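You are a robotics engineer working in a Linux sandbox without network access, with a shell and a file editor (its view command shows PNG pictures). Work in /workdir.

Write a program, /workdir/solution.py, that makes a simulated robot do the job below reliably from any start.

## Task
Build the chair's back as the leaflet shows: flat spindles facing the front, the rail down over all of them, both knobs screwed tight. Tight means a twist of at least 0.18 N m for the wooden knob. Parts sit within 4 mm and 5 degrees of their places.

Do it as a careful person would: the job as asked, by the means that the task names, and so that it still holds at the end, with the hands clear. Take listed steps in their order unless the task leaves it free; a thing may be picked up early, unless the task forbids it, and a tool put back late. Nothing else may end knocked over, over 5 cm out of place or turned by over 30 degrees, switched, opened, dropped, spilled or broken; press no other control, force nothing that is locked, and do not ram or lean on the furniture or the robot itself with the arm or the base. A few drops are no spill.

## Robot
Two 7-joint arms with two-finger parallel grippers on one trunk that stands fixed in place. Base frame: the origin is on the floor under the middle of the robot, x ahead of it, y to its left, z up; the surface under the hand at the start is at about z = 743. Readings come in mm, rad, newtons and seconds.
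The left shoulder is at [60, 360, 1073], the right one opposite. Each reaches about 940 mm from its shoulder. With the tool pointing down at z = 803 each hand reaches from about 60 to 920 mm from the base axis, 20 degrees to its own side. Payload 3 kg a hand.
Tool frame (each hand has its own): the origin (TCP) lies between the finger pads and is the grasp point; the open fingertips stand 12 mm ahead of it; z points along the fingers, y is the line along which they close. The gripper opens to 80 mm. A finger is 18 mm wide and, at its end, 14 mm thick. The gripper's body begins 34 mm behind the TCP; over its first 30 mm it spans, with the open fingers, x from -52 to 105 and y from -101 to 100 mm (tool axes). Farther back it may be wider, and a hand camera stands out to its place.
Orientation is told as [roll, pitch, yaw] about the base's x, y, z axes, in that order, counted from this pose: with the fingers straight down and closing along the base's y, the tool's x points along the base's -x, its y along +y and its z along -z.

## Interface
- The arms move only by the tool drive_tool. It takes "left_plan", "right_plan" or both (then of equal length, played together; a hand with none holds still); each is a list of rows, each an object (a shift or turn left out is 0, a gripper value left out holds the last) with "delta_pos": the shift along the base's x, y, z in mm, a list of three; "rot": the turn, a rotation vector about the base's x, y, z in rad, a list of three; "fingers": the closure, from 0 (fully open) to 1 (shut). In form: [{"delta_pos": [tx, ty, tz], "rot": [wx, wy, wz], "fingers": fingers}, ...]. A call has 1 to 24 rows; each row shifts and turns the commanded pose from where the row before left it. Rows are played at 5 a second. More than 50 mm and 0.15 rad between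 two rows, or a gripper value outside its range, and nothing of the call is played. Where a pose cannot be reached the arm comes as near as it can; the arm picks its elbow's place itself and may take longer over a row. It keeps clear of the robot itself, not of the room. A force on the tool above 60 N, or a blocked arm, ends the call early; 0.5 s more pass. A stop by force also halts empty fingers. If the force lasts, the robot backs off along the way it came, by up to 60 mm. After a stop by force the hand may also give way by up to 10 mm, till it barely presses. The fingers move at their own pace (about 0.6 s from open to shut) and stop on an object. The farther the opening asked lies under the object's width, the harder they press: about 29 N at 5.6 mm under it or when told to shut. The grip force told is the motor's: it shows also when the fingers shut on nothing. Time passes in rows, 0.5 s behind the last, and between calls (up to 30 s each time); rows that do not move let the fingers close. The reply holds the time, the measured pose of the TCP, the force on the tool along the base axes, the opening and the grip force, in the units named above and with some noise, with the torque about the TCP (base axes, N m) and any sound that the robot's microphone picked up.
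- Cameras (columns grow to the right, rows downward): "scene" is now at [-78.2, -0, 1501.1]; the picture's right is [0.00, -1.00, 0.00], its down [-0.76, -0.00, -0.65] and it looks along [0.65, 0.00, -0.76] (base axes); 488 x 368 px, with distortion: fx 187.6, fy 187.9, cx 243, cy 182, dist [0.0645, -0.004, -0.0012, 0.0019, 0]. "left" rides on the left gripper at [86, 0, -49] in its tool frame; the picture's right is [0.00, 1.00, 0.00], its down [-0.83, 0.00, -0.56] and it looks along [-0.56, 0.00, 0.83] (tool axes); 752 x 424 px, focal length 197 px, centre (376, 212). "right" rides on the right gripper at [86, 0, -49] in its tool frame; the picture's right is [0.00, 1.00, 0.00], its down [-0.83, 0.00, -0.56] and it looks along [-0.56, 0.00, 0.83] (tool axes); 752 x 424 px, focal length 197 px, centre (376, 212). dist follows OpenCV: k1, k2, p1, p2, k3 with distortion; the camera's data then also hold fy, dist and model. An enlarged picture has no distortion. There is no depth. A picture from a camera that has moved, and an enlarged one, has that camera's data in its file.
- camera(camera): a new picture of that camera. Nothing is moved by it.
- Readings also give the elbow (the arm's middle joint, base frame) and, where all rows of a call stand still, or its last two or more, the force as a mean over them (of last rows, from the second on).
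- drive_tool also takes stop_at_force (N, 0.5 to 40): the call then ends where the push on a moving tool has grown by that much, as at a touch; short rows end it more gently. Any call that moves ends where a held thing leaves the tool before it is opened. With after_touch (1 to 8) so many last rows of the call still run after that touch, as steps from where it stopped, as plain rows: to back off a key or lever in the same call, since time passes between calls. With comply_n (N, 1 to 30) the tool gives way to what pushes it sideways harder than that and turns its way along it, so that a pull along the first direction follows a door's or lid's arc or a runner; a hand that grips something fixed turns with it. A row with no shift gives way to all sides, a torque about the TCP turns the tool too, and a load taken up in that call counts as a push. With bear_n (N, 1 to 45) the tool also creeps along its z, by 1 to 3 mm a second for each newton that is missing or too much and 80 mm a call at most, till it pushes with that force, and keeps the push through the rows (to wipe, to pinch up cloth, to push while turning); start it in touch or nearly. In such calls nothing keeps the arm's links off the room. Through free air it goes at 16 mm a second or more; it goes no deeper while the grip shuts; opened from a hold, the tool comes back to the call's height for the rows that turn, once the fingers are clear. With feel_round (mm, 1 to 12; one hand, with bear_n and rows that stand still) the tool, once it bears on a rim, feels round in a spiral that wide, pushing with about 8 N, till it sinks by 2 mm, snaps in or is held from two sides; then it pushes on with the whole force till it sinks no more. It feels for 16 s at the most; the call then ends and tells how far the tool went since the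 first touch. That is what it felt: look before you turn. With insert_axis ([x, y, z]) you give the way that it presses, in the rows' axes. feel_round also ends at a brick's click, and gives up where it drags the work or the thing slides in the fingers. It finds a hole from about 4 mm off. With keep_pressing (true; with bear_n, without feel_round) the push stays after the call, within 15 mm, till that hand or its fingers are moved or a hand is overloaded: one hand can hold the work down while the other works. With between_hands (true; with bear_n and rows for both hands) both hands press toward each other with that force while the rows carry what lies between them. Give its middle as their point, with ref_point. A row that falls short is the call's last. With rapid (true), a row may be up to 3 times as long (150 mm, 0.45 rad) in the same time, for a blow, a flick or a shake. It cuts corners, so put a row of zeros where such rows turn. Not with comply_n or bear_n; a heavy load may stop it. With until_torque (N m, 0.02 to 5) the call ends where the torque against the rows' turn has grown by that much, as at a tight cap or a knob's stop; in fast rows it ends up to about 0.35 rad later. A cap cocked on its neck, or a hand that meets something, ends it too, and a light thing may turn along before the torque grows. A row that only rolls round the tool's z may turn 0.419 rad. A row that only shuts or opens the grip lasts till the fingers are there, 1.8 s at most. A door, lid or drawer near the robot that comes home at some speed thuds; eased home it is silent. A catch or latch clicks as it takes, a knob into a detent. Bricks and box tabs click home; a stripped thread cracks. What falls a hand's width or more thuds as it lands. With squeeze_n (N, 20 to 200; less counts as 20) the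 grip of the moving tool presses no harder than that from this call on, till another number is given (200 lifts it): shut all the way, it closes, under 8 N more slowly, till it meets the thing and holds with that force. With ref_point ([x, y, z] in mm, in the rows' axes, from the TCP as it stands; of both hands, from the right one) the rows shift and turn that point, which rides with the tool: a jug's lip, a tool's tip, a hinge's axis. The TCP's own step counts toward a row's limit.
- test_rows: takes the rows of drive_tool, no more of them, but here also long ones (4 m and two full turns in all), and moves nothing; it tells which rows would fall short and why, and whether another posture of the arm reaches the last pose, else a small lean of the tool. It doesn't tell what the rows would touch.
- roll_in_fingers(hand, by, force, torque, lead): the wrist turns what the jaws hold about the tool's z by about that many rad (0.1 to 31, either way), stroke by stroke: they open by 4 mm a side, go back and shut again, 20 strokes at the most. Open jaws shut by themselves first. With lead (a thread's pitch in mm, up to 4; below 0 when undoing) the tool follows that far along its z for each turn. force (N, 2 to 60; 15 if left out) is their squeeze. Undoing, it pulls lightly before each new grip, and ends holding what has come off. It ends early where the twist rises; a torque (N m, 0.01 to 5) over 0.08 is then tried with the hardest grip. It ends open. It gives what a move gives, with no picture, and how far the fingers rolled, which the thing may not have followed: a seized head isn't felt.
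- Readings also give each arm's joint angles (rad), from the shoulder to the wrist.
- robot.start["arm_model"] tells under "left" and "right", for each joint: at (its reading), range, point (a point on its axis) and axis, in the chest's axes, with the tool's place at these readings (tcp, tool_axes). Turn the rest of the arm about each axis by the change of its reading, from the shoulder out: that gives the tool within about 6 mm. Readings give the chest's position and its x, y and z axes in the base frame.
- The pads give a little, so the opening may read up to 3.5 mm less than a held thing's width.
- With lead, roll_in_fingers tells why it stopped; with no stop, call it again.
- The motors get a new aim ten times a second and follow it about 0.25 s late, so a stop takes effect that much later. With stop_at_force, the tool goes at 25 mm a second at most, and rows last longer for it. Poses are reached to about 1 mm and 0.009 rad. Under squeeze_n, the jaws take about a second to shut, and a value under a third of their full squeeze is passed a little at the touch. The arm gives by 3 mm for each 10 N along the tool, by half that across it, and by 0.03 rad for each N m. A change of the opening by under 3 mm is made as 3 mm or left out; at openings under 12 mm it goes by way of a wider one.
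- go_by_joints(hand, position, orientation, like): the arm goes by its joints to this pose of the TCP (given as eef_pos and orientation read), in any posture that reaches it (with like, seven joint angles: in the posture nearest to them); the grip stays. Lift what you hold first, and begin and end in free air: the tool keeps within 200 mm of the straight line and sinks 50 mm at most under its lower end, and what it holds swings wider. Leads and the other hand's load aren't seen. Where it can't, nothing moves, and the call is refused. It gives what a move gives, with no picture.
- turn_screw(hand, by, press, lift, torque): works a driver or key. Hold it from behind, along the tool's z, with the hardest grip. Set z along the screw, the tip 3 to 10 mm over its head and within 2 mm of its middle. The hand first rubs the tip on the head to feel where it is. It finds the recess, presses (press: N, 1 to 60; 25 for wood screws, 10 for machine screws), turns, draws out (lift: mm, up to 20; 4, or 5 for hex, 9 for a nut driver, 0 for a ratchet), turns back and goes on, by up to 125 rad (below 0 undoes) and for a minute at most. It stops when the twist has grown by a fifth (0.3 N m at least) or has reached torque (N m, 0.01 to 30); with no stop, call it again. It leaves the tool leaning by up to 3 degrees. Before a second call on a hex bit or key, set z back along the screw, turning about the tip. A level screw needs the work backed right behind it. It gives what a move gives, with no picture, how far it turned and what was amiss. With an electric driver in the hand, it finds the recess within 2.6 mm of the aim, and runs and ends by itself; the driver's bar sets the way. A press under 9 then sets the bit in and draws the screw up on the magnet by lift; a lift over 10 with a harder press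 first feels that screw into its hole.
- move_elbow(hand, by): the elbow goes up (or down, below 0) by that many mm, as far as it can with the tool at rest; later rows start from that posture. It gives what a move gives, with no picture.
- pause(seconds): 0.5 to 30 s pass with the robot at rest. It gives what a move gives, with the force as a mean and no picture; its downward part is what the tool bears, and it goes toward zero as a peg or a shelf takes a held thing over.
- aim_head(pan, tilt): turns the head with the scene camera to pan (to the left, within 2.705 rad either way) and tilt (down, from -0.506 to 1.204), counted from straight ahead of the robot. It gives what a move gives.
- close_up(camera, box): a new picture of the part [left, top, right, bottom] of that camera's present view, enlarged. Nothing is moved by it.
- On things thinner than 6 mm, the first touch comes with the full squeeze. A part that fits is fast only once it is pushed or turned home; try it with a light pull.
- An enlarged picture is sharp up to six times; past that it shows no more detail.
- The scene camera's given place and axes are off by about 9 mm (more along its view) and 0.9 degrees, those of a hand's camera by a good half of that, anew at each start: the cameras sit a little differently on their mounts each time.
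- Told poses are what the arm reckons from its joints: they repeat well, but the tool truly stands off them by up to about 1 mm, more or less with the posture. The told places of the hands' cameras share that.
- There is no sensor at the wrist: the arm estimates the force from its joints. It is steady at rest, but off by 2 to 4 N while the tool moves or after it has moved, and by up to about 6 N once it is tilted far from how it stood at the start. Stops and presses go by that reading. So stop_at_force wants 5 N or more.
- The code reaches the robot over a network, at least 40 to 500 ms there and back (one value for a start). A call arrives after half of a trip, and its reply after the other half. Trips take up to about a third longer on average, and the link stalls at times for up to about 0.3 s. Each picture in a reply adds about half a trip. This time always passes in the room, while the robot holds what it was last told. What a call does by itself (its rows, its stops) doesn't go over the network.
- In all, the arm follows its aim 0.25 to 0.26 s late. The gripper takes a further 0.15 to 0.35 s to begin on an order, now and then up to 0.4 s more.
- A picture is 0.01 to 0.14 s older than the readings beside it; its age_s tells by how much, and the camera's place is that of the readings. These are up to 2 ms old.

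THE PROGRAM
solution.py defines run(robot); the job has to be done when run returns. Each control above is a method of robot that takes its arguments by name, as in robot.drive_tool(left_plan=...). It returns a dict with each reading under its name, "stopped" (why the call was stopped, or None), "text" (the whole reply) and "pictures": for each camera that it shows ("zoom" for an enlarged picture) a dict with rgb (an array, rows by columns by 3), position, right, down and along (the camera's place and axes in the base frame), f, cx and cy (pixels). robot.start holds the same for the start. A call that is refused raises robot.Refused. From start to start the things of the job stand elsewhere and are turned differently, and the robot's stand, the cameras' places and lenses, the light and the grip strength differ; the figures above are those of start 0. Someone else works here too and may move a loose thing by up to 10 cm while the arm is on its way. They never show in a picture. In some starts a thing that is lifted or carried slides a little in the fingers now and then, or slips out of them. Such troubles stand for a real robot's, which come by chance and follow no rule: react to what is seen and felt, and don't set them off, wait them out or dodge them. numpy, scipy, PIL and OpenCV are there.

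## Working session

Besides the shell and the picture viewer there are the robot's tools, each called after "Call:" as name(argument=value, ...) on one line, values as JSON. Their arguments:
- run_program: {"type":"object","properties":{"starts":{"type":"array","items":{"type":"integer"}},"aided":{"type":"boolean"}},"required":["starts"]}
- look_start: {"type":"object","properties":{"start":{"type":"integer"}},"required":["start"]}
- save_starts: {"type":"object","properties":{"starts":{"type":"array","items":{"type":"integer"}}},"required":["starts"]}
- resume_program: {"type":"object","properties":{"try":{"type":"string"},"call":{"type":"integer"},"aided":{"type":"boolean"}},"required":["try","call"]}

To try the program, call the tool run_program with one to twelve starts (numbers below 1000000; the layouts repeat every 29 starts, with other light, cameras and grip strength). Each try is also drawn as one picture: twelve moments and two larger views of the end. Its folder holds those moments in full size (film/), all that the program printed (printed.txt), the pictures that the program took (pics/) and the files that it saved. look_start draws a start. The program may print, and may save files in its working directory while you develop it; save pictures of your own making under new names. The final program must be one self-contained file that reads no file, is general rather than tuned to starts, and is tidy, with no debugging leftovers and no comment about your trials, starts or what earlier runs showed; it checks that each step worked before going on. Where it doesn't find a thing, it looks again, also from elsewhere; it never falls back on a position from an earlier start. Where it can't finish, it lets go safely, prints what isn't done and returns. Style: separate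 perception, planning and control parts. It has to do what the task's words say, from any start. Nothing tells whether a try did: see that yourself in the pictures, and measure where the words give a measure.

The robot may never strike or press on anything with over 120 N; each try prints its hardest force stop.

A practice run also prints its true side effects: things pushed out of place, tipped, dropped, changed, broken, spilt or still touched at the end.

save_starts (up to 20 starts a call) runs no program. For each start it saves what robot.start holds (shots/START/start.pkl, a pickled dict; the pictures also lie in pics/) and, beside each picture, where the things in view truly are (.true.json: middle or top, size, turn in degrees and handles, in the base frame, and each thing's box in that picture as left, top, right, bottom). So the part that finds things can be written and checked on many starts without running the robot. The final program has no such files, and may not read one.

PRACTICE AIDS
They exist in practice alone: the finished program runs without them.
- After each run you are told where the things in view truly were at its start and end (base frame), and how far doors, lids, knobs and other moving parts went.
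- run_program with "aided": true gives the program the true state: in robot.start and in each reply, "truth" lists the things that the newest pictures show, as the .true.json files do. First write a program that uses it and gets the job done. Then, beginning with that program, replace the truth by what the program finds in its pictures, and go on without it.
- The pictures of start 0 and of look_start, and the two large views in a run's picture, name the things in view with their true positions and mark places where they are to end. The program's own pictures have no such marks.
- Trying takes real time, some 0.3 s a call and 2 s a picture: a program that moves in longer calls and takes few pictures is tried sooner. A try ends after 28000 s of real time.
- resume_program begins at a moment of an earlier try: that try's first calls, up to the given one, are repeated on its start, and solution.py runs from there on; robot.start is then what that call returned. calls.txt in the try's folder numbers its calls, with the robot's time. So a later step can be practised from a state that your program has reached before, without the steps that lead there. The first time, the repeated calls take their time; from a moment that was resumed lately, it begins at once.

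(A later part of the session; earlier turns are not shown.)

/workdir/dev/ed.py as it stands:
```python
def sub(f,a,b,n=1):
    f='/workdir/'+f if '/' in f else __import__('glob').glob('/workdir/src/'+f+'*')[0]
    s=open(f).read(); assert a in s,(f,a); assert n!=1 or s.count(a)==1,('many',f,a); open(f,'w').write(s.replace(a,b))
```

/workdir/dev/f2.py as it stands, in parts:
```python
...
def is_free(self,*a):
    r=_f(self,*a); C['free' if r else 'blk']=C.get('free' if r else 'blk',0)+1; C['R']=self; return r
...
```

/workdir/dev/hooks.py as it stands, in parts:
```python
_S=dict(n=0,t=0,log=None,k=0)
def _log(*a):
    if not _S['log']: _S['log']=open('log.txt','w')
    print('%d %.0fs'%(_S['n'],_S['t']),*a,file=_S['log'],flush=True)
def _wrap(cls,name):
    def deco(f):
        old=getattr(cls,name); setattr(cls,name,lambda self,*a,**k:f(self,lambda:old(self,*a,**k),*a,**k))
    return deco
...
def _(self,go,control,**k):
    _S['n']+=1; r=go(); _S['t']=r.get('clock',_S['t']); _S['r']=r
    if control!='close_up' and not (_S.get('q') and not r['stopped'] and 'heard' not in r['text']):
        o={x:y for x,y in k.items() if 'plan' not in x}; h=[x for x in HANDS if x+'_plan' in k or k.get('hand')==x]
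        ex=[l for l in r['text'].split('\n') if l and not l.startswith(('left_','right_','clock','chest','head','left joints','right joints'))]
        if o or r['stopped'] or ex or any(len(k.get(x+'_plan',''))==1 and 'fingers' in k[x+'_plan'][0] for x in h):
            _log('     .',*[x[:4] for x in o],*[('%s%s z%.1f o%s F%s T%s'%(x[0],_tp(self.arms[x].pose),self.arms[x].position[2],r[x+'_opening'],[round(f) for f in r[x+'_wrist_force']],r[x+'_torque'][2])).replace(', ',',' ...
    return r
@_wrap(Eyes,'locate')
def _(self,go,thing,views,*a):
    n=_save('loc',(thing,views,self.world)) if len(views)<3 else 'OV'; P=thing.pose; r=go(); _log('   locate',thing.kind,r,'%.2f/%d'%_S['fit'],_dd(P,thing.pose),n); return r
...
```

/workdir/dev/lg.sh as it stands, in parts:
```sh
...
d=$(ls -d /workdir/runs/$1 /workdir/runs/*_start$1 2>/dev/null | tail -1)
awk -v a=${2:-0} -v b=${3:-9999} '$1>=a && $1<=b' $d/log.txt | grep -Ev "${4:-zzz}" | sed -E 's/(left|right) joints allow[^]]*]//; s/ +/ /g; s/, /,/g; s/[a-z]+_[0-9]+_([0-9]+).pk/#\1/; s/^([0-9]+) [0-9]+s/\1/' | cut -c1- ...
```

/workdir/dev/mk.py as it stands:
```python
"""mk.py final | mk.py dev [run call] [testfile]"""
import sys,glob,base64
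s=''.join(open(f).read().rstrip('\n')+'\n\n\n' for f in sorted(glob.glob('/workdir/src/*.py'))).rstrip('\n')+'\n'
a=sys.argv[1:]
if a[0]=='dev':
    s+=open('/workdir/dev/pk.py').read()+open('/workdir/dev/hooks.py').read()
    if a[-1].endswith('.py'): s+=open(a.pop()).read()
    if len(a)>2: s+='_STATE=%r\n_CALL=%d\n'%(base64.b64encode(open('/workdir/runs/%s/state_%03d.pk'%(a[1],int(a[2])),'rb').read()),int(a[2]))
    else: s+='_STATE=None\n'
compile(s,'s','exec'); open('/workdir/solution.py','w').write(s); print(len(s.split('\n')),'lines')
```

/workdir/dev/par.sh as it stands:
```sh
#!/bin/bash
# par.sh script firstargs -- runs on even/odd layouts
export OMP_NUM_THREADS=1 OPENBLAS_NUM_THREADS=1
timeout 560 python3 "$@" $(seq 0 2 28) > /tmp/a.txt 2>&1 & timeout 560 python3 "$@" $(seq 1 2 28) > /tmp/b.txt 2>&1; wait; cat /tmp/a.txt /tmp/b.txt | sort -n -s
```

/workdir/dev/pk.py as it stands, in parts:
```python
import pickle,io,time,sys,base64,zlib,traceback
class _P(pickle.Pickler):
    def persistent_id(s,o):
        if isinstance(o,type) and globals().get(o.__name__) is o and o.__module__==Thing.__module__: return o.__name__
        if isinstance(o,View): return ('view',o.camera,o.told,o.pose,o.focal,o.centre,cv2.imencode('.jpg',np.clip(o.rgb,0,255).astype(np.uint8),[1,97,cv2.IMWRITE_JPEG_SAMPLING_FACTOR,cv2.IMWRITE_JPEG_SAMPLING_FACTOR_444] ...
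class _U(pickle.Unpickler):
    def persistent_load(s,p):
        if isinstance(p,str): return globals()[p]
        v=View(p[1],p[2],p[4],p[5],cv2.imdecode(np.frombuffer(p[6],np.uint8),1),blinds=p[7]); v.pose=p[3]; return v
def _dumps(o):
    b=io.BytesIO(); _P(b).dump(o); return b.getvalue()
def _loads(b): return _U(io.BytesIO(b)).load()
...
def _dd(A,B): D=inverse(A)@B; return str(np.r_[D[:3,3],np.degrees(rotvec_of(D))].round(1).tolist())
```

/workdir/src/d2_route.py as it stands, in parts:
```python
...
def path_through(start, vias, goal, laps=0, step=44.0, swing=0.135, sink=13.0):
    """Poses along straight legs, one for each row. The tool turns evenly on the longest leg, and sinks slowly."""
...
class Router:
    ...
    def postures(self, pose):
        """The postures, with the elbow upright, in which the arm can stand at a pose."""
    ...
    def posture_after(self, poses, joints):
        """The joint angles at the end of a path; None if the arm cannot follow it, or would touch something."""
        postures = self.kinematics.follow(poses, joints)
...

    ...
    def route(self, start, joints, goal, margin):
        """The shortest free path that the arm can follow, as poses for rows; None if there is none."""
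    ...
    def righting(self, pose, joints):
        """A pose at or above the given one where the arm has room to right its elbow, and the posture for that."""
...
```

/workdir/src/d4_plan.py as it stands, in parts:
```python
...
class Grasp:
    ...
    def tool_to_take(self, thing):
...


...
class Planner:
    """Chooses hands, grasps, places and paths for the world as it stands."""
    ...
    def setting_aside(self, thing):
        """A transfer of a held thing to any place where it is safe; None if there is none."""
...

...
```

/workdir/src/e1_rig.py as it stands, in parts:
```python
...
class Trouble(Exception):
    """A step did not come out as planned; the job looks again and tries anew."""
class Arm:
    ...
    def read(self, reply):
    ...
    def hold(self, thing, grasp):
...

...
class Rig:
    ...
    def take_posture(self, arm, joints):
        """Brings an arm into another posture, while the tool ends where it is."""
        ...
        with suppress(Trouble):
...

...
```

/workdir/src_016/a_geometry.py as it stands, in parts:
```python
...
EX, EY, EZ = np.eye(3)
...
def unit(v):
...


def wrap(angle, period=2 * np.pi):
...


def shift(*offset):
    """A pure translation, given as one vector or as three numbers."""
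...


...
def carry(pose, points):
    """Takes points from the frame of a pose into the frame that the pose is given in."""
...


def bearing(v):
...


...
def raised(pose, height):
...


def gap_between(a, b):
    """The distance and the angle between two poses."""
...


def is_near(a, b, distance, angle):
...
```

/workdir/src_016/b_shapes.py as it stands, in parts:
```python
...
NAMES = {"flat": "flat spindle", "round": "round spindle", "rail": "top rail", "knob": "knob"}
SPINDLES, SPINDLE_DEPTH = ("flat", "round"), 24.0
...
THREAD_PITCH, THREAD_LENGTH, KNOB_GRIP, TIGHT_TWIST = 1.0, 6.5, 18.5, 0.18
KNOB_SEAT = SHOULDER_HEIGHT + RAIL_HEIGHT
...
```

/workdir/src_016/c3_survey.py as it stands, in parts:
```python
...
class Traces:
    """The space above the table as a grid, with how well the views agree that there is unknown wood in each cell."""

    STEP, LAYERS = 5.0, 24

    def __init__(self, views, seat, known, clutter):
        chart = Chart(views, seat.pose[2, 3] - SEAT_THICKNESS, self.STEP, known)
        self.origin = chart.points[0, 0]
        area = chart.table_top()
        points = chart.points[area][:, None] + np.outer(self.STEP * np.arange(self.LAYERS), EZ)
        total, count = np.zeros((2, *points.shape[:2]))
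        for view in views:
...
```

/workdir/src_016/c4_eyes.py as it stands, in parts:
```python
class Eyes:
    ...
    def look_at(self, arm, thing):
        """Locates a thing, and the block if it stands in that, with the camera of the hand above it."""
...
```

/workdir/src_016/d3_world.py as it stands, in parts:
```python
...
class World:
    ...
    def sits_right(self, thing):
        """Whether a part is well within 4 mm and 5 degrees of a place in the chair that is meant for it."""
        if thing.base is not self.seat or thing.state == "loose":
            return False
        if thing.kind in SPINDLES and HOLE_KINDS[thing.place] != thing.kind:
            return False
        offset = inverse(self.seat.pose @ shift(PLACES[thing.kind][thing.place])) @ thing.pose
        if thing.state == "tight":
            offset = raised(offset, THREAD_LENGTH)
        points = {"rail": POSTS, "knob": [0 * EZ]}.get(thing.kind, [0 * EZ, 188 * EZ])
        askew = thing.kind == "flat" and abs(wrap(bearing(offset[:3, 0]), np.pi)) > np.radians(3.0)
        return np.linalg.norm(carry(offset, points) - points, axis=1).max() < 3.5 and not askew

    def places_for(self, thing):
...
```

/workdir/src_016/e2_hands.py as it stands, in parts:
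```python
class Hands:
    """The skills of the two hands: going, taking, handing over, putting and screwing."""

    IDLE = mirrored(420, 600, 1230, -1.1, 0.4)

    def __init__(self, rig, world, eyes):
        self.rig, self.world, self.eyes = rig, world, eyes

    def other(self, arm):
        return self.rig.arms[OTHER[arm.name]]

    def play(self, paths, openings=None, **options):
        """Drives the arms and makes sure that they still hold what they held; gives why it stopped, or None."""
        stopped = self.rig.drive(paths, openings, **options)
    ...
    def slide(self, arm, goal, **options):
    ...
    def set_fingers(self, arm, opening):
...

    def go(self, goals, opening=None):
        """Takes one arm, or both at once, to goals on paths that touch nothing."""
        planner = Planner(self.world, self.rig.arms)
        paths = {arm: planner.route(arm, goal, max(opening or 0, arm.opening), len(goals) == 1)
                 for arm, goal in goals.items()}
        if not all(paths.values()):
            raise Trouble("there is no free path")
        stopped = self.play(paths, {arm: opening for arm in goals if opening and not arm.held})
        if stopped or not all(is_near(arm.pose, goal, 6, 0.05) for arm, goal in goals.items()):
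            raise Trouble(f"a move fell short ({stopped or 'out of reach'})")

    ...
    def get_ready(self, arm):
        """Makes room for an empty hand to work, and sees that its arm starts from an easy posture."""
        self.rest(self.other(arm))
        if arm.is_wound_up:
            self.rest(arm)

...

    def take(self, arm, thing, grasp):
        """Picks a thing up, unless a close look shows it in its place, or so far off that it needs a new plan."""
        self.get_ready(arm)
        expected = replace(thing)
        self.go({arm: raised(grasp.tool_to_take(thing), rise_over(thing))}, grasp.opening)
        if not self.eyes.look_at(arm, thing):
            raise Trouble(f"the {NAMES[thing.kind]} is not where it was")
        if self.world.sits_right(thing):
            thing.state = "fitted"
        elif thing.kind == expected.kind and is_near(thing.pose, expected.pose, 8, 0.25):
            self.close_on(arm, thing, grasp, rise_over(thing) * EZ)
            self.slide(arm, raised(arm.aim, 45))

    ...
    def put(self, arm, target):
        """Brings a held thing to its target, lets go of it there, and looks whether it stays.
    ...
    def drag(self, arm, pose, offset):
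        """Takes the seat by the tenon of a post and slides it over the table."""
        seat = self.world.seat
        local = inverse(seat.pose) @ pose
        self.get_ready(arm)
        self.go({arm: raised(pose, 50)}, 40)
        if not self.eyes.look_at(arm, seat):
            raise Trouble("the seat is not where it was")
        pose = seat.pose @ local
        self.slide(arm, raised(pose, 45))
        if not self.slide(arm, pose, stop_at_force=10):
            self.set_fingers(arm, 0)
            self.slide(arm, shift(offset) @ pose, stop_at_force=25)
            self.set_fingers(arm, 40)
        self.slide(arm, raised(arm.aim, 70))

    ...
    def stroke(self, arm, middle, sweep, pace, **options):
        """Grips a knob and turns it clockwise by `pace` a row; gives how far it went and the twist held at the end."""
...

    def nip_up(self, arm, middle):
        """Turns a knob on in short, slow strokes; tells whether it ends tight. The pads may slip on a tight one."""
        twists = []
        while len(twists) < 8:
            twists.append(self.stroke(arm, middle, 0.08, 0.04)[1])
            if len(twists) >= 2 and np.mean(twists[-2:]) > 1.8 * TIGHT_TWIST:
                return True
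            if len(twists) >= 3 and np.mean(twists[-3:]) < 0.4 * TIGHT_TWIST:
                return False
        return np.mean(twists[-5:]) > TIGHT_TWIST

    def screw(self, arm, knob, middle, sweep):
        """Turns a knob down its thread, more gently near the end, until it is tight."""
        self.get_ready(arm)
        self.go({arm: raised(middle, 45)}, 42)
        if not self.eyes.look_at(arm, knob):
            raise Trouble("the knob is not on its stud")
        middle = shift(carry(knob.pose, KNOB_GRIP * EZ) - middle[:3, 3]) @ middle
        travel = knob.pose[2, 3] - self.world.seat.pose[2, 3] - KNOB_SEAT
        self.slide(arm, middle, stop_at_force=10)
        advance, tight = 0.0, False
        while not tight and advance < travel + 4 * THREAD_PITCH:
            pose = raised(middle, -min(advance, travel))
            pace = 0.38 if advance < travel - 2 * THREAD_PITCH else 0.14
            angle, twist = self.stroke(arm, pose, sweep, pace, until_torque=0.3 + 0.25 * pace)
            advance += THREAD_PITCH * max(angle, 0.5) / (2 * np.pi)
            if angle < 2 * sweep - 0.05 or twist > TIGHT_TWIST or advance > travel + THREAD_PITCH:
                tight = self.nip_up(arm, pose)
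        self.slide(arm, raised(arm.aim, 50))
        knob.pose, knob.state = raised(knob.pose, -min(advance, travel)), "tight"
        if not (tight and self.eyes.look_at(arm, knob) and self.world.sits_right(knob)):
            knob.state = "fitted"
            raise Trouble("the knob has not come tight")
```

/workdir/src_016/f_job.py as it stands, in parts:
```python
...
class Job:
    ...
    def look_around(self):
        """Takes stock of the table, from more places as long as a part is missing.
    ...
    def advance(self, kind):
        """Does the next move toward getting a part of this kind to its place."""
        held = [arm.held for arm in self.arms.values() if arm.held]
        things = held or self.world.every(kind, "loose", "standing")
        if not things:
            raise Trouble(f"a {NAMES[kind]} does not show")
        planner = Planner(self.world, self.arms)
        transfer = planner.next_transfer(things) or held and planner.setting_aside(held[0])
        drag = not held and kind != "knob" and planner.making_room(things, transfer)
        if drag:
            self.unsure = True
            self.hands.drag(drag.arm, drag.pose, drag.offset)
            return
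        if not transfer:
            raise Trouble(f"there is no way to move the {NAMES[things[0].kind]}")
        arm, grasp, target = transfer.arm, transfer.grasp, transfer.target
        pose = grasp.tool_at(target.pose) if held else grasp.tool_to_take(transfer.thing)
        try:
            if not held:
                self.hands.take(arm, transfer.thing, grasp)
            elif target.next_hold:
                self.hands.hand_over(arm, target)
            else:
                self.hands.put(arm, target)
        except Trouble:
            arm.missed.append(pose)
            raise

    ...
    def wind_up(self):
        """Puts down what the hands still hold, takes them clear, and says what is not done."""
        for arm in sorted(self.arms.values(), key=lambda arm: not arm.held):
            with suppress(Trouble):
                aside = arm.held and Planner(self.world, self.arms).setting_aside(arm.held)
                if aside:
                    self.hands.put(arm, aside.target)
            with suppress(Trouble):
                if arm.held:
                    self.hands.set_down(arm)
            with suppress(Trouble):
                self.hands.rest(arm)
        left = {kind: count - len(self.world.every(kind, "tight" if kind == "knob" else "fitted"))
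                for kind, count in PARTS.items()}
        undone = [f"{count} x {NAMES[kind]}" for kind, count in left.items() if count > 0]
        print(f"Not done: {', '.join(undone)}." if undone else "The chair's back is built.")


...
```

```bash
cd /workdir && cat > /tmp/e.py <<'E'
import sys; sys.path.insert(0,'/workdir/dev')
from ed import sub
sub('d2','''            before = self.posture_after(path_through(pose, [], spot), joints)
            for after in self.postures(spot) if before is not None else ():
''','''            way = path_through(pose, [], spot, step=20.0)
            before = self.posture_after(way, joints)
            if before is None or not self.is_free(pose, way, 6.0):
                break
            for after in self.postures(spot):
''')
E
python3 /tmp/e.py; dev/par.sh dev/f2.py 0 | cut -c1-250
```

```text
0 12s [14] raL>0:0.4 knL>1:0.4 knLp3>0:1.1 scL1.9 scL1.9
1 14s [7] raL>l:3.7 raRp2>0:0.7 knL>0:0.3 knL>l:3.3 knR>1:0.5 scR1.9 scL1.9
2 25s [15] fl1_48Rp2>h:1.5 roRp3>0:1.7 roRp5>2:2.2 roLp6>4:3.2 (0.7^60>0.1) raL>0:0.4 knL>1:0.4 knR>0:1.5 (0.8^60>0.0) scL1.9 scL1.9
3 21s [13] fl1_48R>h:0.9 (-0.6^0>-0.3) (-0.9^0>-0.3) (0.8^60>0.0) roL>6:1.5 raL>0:0.4 CLOSE11 knL>1:0.3 knLp3>0:1.1 scL1.9 scL1.9
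4 18s [10] (-0.8^0>-0.3) fl3_48Rp3>h:2.2 (-0.6^0>-0.3) roL>0:1.5 (0.9^59>0.0) raL>0:0.7 knL>0:0.3 knLp3>1:2.6 scR1.9 scL1.9
5 14s [16] (-0.8^0>-0.3) fl1_48R>h:0.9 (-0.8^0>-0.3) raL>0:0.4 knL>0:0.4 knLp5>1:2.3 scR1.9 scR0.8
6 19s [13] fl1_47R>h:1.4 (-0.6^0>-0.3) (-0.9^0>-0.3) (1.0^60>0.0) raL>0:1.0 knL>1:0.6 knLp3>0:1.4 (-1.3^0>-0.1) scL1.9 scR1.9
7 16s [8] fl5_47Rp5>h:4.0 roRp3>2:2.0 roLp3>0:2.7 (0.7^60>0.0) (-0.4^60>0.0) raL>0:1.0 knL>0:0.4 knLp5>1:2.8 scR1.9 scL1.9
8 12s [10] fl1_47R>h:1.8 roR>0:1.5 raL>0:0.6 knL>0:0.3 knRp3>1:2.5 scR1.9 scL1.9
9 49s [14] DRAG0[ -0. -43.][707  71 942 -90   0   0   0]:0.2(14s) fl6_20Lp2>h:5.6 CLOSE14 NORIGHT1.7 (2.2^0>-0.2) (1.5^60>0.0) raL>0:0.6 knL>1:0.7 knL>0:0.7 scL1.9 scL1.9
10 12s [11] fl1_77Rp3>h:2.5 raL>0:1.2 knL>1:0.7 knLp3>0:2.3 (-0.4^60>0.0) scR1.9 scR0.9
11 14s [12] (-1.0^0>-0.6) fl1_48Rp2>h:1.4 (-0.6^0>-0.6) raR>0:1.2 knL>0:0.3 (-0.7^0>-0.6) knR>1:1.5 (0.7^60>0.0) scR1.9 scL1.9
12 19s [18] fl1_19Rp3>h:2.9 (1.1^60>0.1) (0.9^60>0.0) roLp3>6:2.4 raLp2>0:1.5 (1.1^0>0.0) knL>1:0.4 knLp3>0:2.1 scR1.9 scL1.9
13 19s [11] fl1_47Rp3>h:2.7 (0.9^59>0.0) raL>0:0.6 knL>0:0.3 knRp3>1:2.6 scR1.9 scL1.9
14 13s [9] (-0.8^0>-0.3) fl1_47Rp2>h:0.9 (-0.6^0>-0.3) roRp3>0:1.6 raL>0:0.7 knL>0:0.3 (-0.6^0>-0.3) knR>1:1.6 scR1.9 scL1.9
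15 8s [6] (-0.9^0>-0.4) raRp2>0:3.5 knL>0:0.3 (-0.5^0>-0.4) knRp5>1:3.7 (-0.9^60>0.0) scR1.9 scL1.9
16 10s [5] (-0.9^0>-0.4) roRp3>6:1.6 raL>0:0.5 knL>0:0.5 knLp5>1:2.1 scR1.9 scL0.7
17 12s [9] (-0.8^0>-0.4) fl1_63Rp3>h:1.9 (-0.6^0>-0.4) raL>0:1.0 knL>0:0.3 (-0.5^0>-0.4) knR>1:2.3 scR1.9 scL1.9
18 15s [11] (-0.8^0>-0.3) fl1_47R>h:0.7 (-0.6^0>-0.3) roRp3>0:1.7 raL>0:1.0 knL>0:0.3 (-0.6^0>-0.3) knR>1:1.6 scR1.9 scL1.9
19 26s [9] DRAG1[-43.   0.][ 569 -119  956   90    0    0    0]:0.2(3s) raLp5>0:3.5 knL>1:1.0 knL>l:4.9 knRp5>0:2.0 scR0.7 scR1.9
20 12s [13] roRp5>4:2.1 raL>0:0.4 knL>1:0.5 knLp3>0:1.1 scL1.9 scR1.9
21 10s [11] raL>0:1.5 knL>1:0.9 knLp5>0:2.9 (0.4^60>0.0) scR1.9 scR1.9
22 19s [17] fl1_62Rp3>h:3.4 (0.5^60>0.0) roRp3>6:1.8 raL>0:0.4 knL>0:0.6 knLp3>1:1.9 scL1.9 scL1.9
23 18s [14] fl1_48Rp3>h:2.3 NORIGHT1.7 (2.2^250>-0.1) (1.3^60>0.0) raL>0:2.3 knL>1:0.3 knLp3>0:2.4 scL1.9 scR1.9
24 26s [15] (-1.0^0>-0.6) fl1_48Rp3>h:3.3 (-0.8^0>-0.6) roRp5>2:2.0 roLp6>s3:9.0 s3 (-1.0^0>-0.6) raR>0:1.4 knR>1:1.5 knRp5>0:4.4 (-0.6^60>0.0) scR1.9 scR1.9
25 10s [9] (-0.8^0>-0.3) raL>0:1.4 knL>1:1.1 knLp3>0:1.7 scR1.9 scR1.9
26 17s [14] fl1_48Rp3>h:1.7 roRp6>0:2.0 raLp2>0:2.5 knL>1:1.1 knRp3>0:3.7 scR1.9 scR1.9
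27 10s [10] (-0.9^0>-0.4) raR>0:1.6 knL>1:1.4 (0.6^60>0.0) (-0.9^0>-0.4) knRp5>0:4.8 (-0.6^60>0.0) scR1.9 scR1.9
28 15s [9] fl3_78Rp2>h:1.7 flRp3>1:1.8 (0.9^60>0.0) raL>0:0.5 knL>0:0.3 knLp5>1:2.5 scR1.9 scL1.9
```

```bash
cd /workdir && for s in 4 7 15 23; do echo == $s; grep -E "calibrate|inhand flat|lower flat|locate flat|PUT.*flat|-> .*|follow" runs/016_start$s/log.txt | awk '/PUT/{p=1} /calibrate/||p||/locate flat/{print} /->/{p=0}' | sed -E 's/ +/ /g; s/, /,/g; s/[a-z]+_[0-9]+_([0-9]+).pk/#\1/; s/^([0-9]+) [0-9]+s/\1/; s/True//; s/flat//' | awk '{ if (/inhand|lower|locate/) {match($0,/,[-0-9.]+\]/); printf "%s%s ", substr($2,1,3), substr($0,RSTART+1,RLENGTH-2)} else if (/PUT/) printf "\n%s PUT %s%s%s ",$1,$3,$5,$6; else printf "%s ",$0}'; echo; done
```

```text
== 4
21 calibrate  (13,0.68) [617.2,-57.0,771.9,-93.6,0.0] #1 loc-5.0 loc0.0 loc0.3 
76 PUT right3[617,-57,926,56,0,0] 88 follow  0.78/1898 [0.8,0.1,0.2,0.0,0.0,0.0] 97 follow  0.77/3306 [-1.3,0.5,-0.5,0.0,0.0,0.1] loc-0.0 loc-3.1 
105 PUT right5[602,-144,925,101,0,0] inh-0.2 low0.0 loc0.5 114 -> fitted [601.3,-144.6,747.5,-93.2,0.1] loc0.0 
134 PUT left1[612,31,925,-124,0,0] 147 follow  0.78/1895 [0.3,0.6,1.1,0.0,0.0,0.1] 156 follow  0.81/3297 [-0.6,-0.3,0.2,0.0,0.0,-0.0] loc-0.6 loc-0.0 inh-1.2 inh-1.5 
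175 PUT left3[617,-57,926,-124,0,0] inh0.5 low-0.1 loc0.4 185 -> fitted [617.5,-57.1,748.5,86.9,0.2] loc1.7 
193 PUT right0[603,76,917,118,0,-57] inh-1.9 low-0.0 loc0.3 202 -> standing [602.1,76.8,749.2,-63.1,0.2] loc-0.2 
211 PUT left1[612,32,926,57,0,0] inh2.6 low-0.3 loc0.7 220 -> fitted [612.4,32.1,748.0,87.2,0.5] loc1.5 loc0.0 loc3.2 loc4.0 loc0.5 loc0.2 loc1.5 
== 7
21 calibrate  (13,0.58) [751.7,50.4,770.1,-82.5,0.0] #1 loc-4.8 
48 PUT right5[753,-38,923,52,0,0] inh0.2 low-0.2 loc-1.3 57 -> fitted [753.2,-37.9,746.2,95.8,0.2] loc-4.7 
64 PUT right3[753,51,924,67,0,-16] inh-0.6 low-0.3 loc0.2 73 -> fitted [751.7,50.3,746.0,97.7,0.1] loc0.0 
91 PUT left1[730,137,923,-112,0,0] 104 follow  0.80/1875 [-0.7,0.4,0.3,0.0,0.0,0.0] 113 follow  0.82/3260 [0.0,0.1,-0.1,0.0,0.0,-0.0] 122 follow  0.79/4619 [0.2,-0.0,0.0,0.0,0.0,-0.0] loc0.0 inh-0.1 inh2.3 
141 PUT left1[730,137,923,68,0,0] inh2.3 low0.0 loc-0.4 152 -> fitted [730.5,136.3,746.1,-82.7,0.2] loc1.8 loc3.6 
256 PUT left1[731,137,923,-37,0,0] inh-1.1 low0.2 loc2.6 265 -> fitted [730.4,137.0,746.0,-80.0,0.1] loc-1.5 
== 15
21 calibrate  (13,0.7) [754.9,-99.5,780.8,-93.3,0.0] #1 loc4.2 
48 PUT right5[740,-187,934,42,0,0] inh0.5 low0.0 loc-1.3 57 -> fitted [740.3,-186.5,756.0,-95.0,0.2] loc5.1 
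64 PUT right3[756,-99,933,56,0,0] inh-0.1 low-0.0 loc0.3 73 -> fitted [754.9,-99.4,756.2,-93.0,0.1] loc-2.0 
80 PUT right1[750,-11,933,57,0,-16] inh-0.8 low0.0 loc-0.1 89 -> fitted [750.3,-10.7,755.8,-93.2,0.2] loc0.6 loc0.9 loc0.2 
== 23
21 calibrate  (13,0.74) [385.6,-144.4,783.7,93.3,0.0] #1 loc0.0 
59 PUT left5[391,-56,937,-57,0,0] inh1.7 low0.1 loc0.1 70 -> fitted [390.6,-56.4,758.3,-86.7,0.2] loc-0.1 
78 PUT right1[401,-232,935,63,0,0] inh0.3 low0.2 loc0.2 87 -> fitted [401.0,-231.0,758.5,-86.5,0.3] loc5.4 
94 PUT right3[385,-144,936,63,0,0] inh0.9 low0.2 loc0.4 103 -> fitted [385.5,-143.4,758.6,-86.3,0.3] loc0.3 loc1.2 loc-2.4 
```

```bash
cd /workdir && for s in 0 1 9 19 24 7 12 15 16; do echo -n "== $s"; awk '/SCREW/{printf "\n  %s:",$4; on=1} on&&/twist/{split($4,a,"/"); if(a[1]<0.3||a[2]>.15||st) printf " %s%s",st?"S":(a[1]>.3?"L":""),a[2]; st=0} on&&/stopped/{st=1} on&&/follow/{printf "  seat %s%s%s",$6,$7,$11; on=0}' runs/016_start$s/log.txt; echo; done
```

```text
== 0
  left: L0.24 0.32 0.38  seat [-0.6,1.1,-0.1]
  left: S0.05 0.34 0.29 0.33 0.31 0.35  seat [-0.7,0.7,-0.2]
== 1
  left: S0.05 0.05 0.51 0.52  seat [-2.9,0.5,-0.4]
  left: S-0.48 0.17 1.05  seat [-2.0,-1.6,-0.4]
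  left: S-0.61 0.98 1.05  seat [-0.9,-1.1,0.1]
  right:  seat [-1.5,2.1,-0.1]
  right: S-0.05 0.46 0.37  seat [1.4,-0.3,-0.2]
  right: S-0.73 0.91 1.08  seat [2.8,-0.9,-0.3]
  right: S-0.44 1.11 0.94  seat [0.7,0.3,-0.0]
== 9
  left: S-0.13 0.48 0.47  seat [1.0,-0.1,-0.2]
  left: S-0.34 0.40 0.65  seat [1.6,-3.6,-0.3]
  left: S-0.39 0.54 0.56  seat [0.1,-0.1,-0.0]
== 19
  right: L0.17 S-0.07 0.28 0.42  seat [0.6,1.2,0.5]
  right: L0.20 0.14 0.01 0.02 L0.26 0.00 0.08 -0.04 S-0.38 0.11 0.31 0.35  seat [1.3,0.1,-0.0]
== 24
  right: L0.18 0.26 0.32 0.26 0.32 0.30 0.27 0.30 0.30  seat [0.4,0.7,0.0]
  right: S-0.23 0.21 0.05 0.09 0.06 S-0.12 0.35 0.00 0.29 0.28 0.15 0.26 0.10 0.27  seat [2.3,-0.4,-0.1]
== 7
  left: S-0.40 0.00 0.73  seat [-1.2,0.8,0.2]
  right: S0.06 0.13 0.60  seat [0.5,-1.2,-0.3]
== 12
  left: S-0.35 0.55 0.63  seat [-0.3,0.3,-0.2]
  right: S-0.23 0.52 0.62  seat [-3.0,1.1,-0.5]
  left: S-0.54 0.82 0.94  seat [0.5,0.1,-0.1]
== 15
  left: S-0.24 0.43 0.48  seat [-1.5,-1.6,-1.1]
  right: S-0.18 0.38 0.48  seat [-0.3,-0.4,0.0]
== 16
  right: S0.18 0.46 0.41  seat [0.2,-1.8,0.1]
  left: L0.24 0.05 0.03 0.11 L0.18 L0.23 0.10 0.04 0.08 0.21 -0.03 0.02 S0.75 1.13 1.09  seat [-0.0,-0.2,0.1]
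```

```bash
cd /workdir && cat > /tmp/e.py <<'E'
import sys; sys.path.insert(0,'/workdir/dev')
from ed import sub
def between(f,a,b,new):
    import glob
    f=glob.glob('/workdir/src/'+f+'*')[0]; s=open(f).read(); i=s.index(a); j=s.index(b,i) if b else len(s)
    open(f,'w').write(s[:i]+new+s[j:])
between('e2','    def go(self','    def take(self','''    def ease_in(self, arm, goal):
        """Goes the last stretch to a pose, ready to stop at a touch; tells whether it got there.

        The force is only an estimate, so a first light stop is not believed."""
        if self.slide(arm, goal, stop_at_force=10) and gap_between(arm.pose, goal)[0] > 3:
            self.slide(arm, goal, stop_at_force=16)
        return gap_between(arm.pose, goal)[0] < 4

    def right_elbow(self, arm):
        """Undoes the drift of an elbow to the side, for which the hand rises if it lacks room."""
        pose = arm.aim
        plan = arm.elbow_lean > 0.3 and Planner(self.world, self.rig.arms).pilot(arm).righting(pose, arm.joints)
        if plan and np.abs(plan[1] - arm.joints).max() > 0.25:
            if not is_near(plan[0], pose, 1, 0.01) and self.slide(arm, plan[0]):
                raise Trouble("a move was stopped")
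            self.rig.take_posture(arm, plan[1])
            self.slide(arm, pose)

    def go(self, goals, opening=0):
        """Takes one arm, or both at once, to goals on paths that touch nothing."""
        planner = Planner(self.world, self.rig.arms)
        paths = {arm: planner.route(arm, goal, opening, len(goals) == 1) for arm, goal in goals.items()}
        if not all(paths.values()):
            for arm in goals:
                self.right_elbow(arm)
            raise Trouble("there is no free path")
        if self.play(paths, {arm: opening for arm in goals if opening and not arm.held}):
            raise Trouble("a move was stopped")
        for arm, goal in goals.items():
            self.right_elbow(arm)
            if not is_near(arm.pose, goal, 4, 0.03) and is_near(arm.pose, goal, 20, 0.15):
                self.slide(arm, goal)
            if not is_near(arm.pose, goal, 6, 0.05):
                raise Trouble("a move fell short")

    def rest(self, arm):
        """Takes an empty hand out of the way, to where its camera looks at the chair from the side."""
        if not is_near(arm.aim, self.IDLE[arm.name], 10, 0.1):
            self.go({arm: self.IDLE[arm.name]}, 80)

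    def close_on(self, arm, thing, grasp, back):
        """Goes in to a grasp from the offset `back`, shuts the fingers, and checks that the thing is between them."""
        goal = grasp.tool_to_take(thing)
        start, near = shift(back) @ goal, shift(32 * unit(back)) @ goal
        approach = path_through(arm.aim, [], start) + path_through(start, [], near)
        pilot = Planner(self.world, self.rig.arms).pilot(arm)
        if pilot.posture_after(approach + path_through(near, [], goal), arm.joints) is None:
            raise Trouble(f"the {arm.name} arm has no room to take the {NAMES[thing.kind]}")
        if not self.play({arm: approach}) and self.ease_in(arm, goal):
            self.set_fingers(arm, 0)
            if max(4, grasp.width - 6) < arm.opening < grasp.width + 4:
                arm.hold(thing, grasp)
                return
            self.set_fingers(arm, grasp.opening)
        self.slide(arm, start)
        raise Trouble(f"the {arm.name} hand has missed the {NAMES[thing.kind]}")

''')
sub('e2','self.get_ready(arm)','self.rest(self.other(arm))',0)
sub('e2','self.slide(arm, raised(arm.aim, 45))','self.slide(arm, raised(arm.aim, 65 if thing.kind == "rail" else 45))')
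sub('e2','if not self.slide(arm, pose, stop_at_force=10):','if self.ease_in(arm, pose):')
between('e2','    def nip_up',None,'''    def nip_up(self, arm, middle):
        """Turns a knob on in a few short, slow strokes, unless it is firm sooner; gives the twist that it holds."""
        twists = []
        while len(twists) < 4:
            twists.append(self.stroke(arm, middle, 0.08, 0.04)[1])
            if sum(twists[-2:]) > 2 * self.FIRM_TWIST:
                return np.mean(twists[-2:])
        return np.mean(twists[1:])

    def run_down(self, arm, middle, sweep, travel):
        """Turns a knob down its thread, more gently near the end; tells whether it ends tight.

        Slick pads creep on a knob before it feels firm. They drive it harder in long, brisk strokes,
        so these go on for some turns past the end of the thread."""
        advance, twists = 0.0, [0.0]
        while twists[-1] < self.FIRM_TWIST and advance < travel + 2.5 * THREAD_PITCH:
            pose = raised(middle, -min(advance, travel))
            pace = 0.38 if advance < travel - 2 * THREAD_PITCH else 0.14
            limit = 0.6 if twists[-1] > self.FREE_TWIST else 0.3 + 0.25 * pace
            angle, twist = self.stroke(arm, pose, sweep, pace, until_torque=limit)
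            advance += THREAD_PITCH * max(angle, 1.5 * (angle < sweep)) / (2 * np.pi)
            if angle < 2 * sweep - 0.05 or twist > self.FIRM_TWIST or advance > travel + 1.5 * THREAD_PITCH:
                twists.append(self.nip_up(arm, pose))
        return np.mean(twists[-2:]) > self.FREE_TWIST

    def screw(self, arm, knob, middle, sweep):
        """Screws a knob tight, and looks whether it is down on the rail."""
        self.rest(self.other(arm))
        self.go({arm: raised(middle, 45)}, 42)
        if not self.eyes.look_at(arm, knob):
            raise Trouble("the knob is not on its stud")
        middle = shift(carry(knob.pose, KNOB_GRIP * EZ) - middle[:3, 3]) @ middle
        travel = max(0.0, knob.pose[2, 3] - self.world.seat.pose[2, 3] - KNOB_SEAT)
        tight = self.ease_in(arm, middle) and self.run_down(arm, middle, sweep, travel)
        self.slide(arm, raised(arm.aim, 50))
        knob.pose, knob.state = raised(knob.pose, -travel), "tight"
        if not (self.eyes.look_at(arm, knob) and self.world.sits_right(knob) and tight):
            knob.state = "fitted"
            raise Trouble("the knob has not come tight")
''')
sub('e2','''-1.1, 0.4)
''','''-1.1, 0.4)
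    FREE_TWIST, FIRM_TWIST = 0.07, 1.7 * TIGHT_TWIST  # what a loose knob reads at most, and a surely tight one at least
''')
sub('d3','''        askew = thing.kind == "flat" and abs(wrap(bearing(offset[:3, 0]), np.pi)) > np.radians(3.0)
        return np.linalg.norm(carry(offset, points) - points, axis=1).max() < 3.5 and not askew
''','''        leeway = 3.5 if thing.kind in SPINDLES else (16.0, 16.0, 3.5)
        askew = thing.kind == "flat" and abs(wrap(bearing(offset[:3, 0]), np.pi)) > np.radians(3.0)
        return np.linalg.norm((carry(offset, points) - points) / leeway, axis=1).max() < 1 and not askew
''')
sub('d3','''that is meant for it."""''','''that is meant for it.

        What is down on the posts cannot be off to a side; if it seems so, the seat has shifted."""''')
sub('f_job','''                self.hands.put(arm, target)
        except''','''                self.hands.put(arm, target)
                self.unsure = kind == "rail" and not arm.held
        except''')
sub('f_job','''                aside = arm.held and Planner(self.world, self.arms).setting_aside(arm.held)
                if aside:
                    self.hands.put(arm, aside.target)
''','''                if arm.held:
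                    self.look_around()
                    aside = Planner(self.world, self.arms).setting_aside(arm.held)
                    if aside:
                        self.hands.put(arm, aside.target)
''')
sub('c3','STEP, LAYERS = 5.0, 24','STEP, LAYERS = 5.0, 24')
# hooks
sub('dev/hooks.py',"""    if control!='close_up' and""","""    if r.get('truth'):
        T=' '.join('%s%d,%d:%s'%(x['name'][0],x['centre'][0],x['centre'][1],x['yaw']) for x in r['truth'] if x['name'] in('chair seat','flat spindle') or (x['name']=='wooden knob' and x['centre'][2]>900)).split()
        new=[x for x in T if x not in _S.setdefault('T',set())]; _S['T']|=set(T)
        if new: _log('      true',*new)
    if control=='go_by_joints': _log('     J',k['hand'][0],'j3 %.1f>%.1f'%(q0[k['hand']][2],self.arms[k['hand']].joints[2]),'z%.0f'%k['position'][2],(self.arms[k['hand']].position-k['position']).round(1).tolist(),r['stopped'] or '','LEANT' if 'leant' in r['text'] else '')
    elif control!='close_up' and""")
sub('dev/hooks.py',"_S['n']+=1; r=go();","_S['n']+=1; q0={h:a.joints for h,a in self.arms.items()}; r=go();")
sub('dev/hooks.py',"'right joints'))]","'right joints','stops so far'))]")
sub('dev/hooks.py',"@_wrap(Eyes,'locate')\n","""@_wrap(Rig,'drive')
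def _(self,go,paths,*a,**k):
    r=go()
    for arm,P in paths.items():
        if not r and not k and arm.aim is arm.pose: _log('     resync',arm.name[0],_dd(P[-1],arm.pose))
    return r
@_wrap(Eyes,'locate')
""")
E
python3 /tmp/e.py; grep -n "is_wound_up\|unwind\|get_ready" src/*; python3 dev/mk.py dev
```

```text
2425 lines
```

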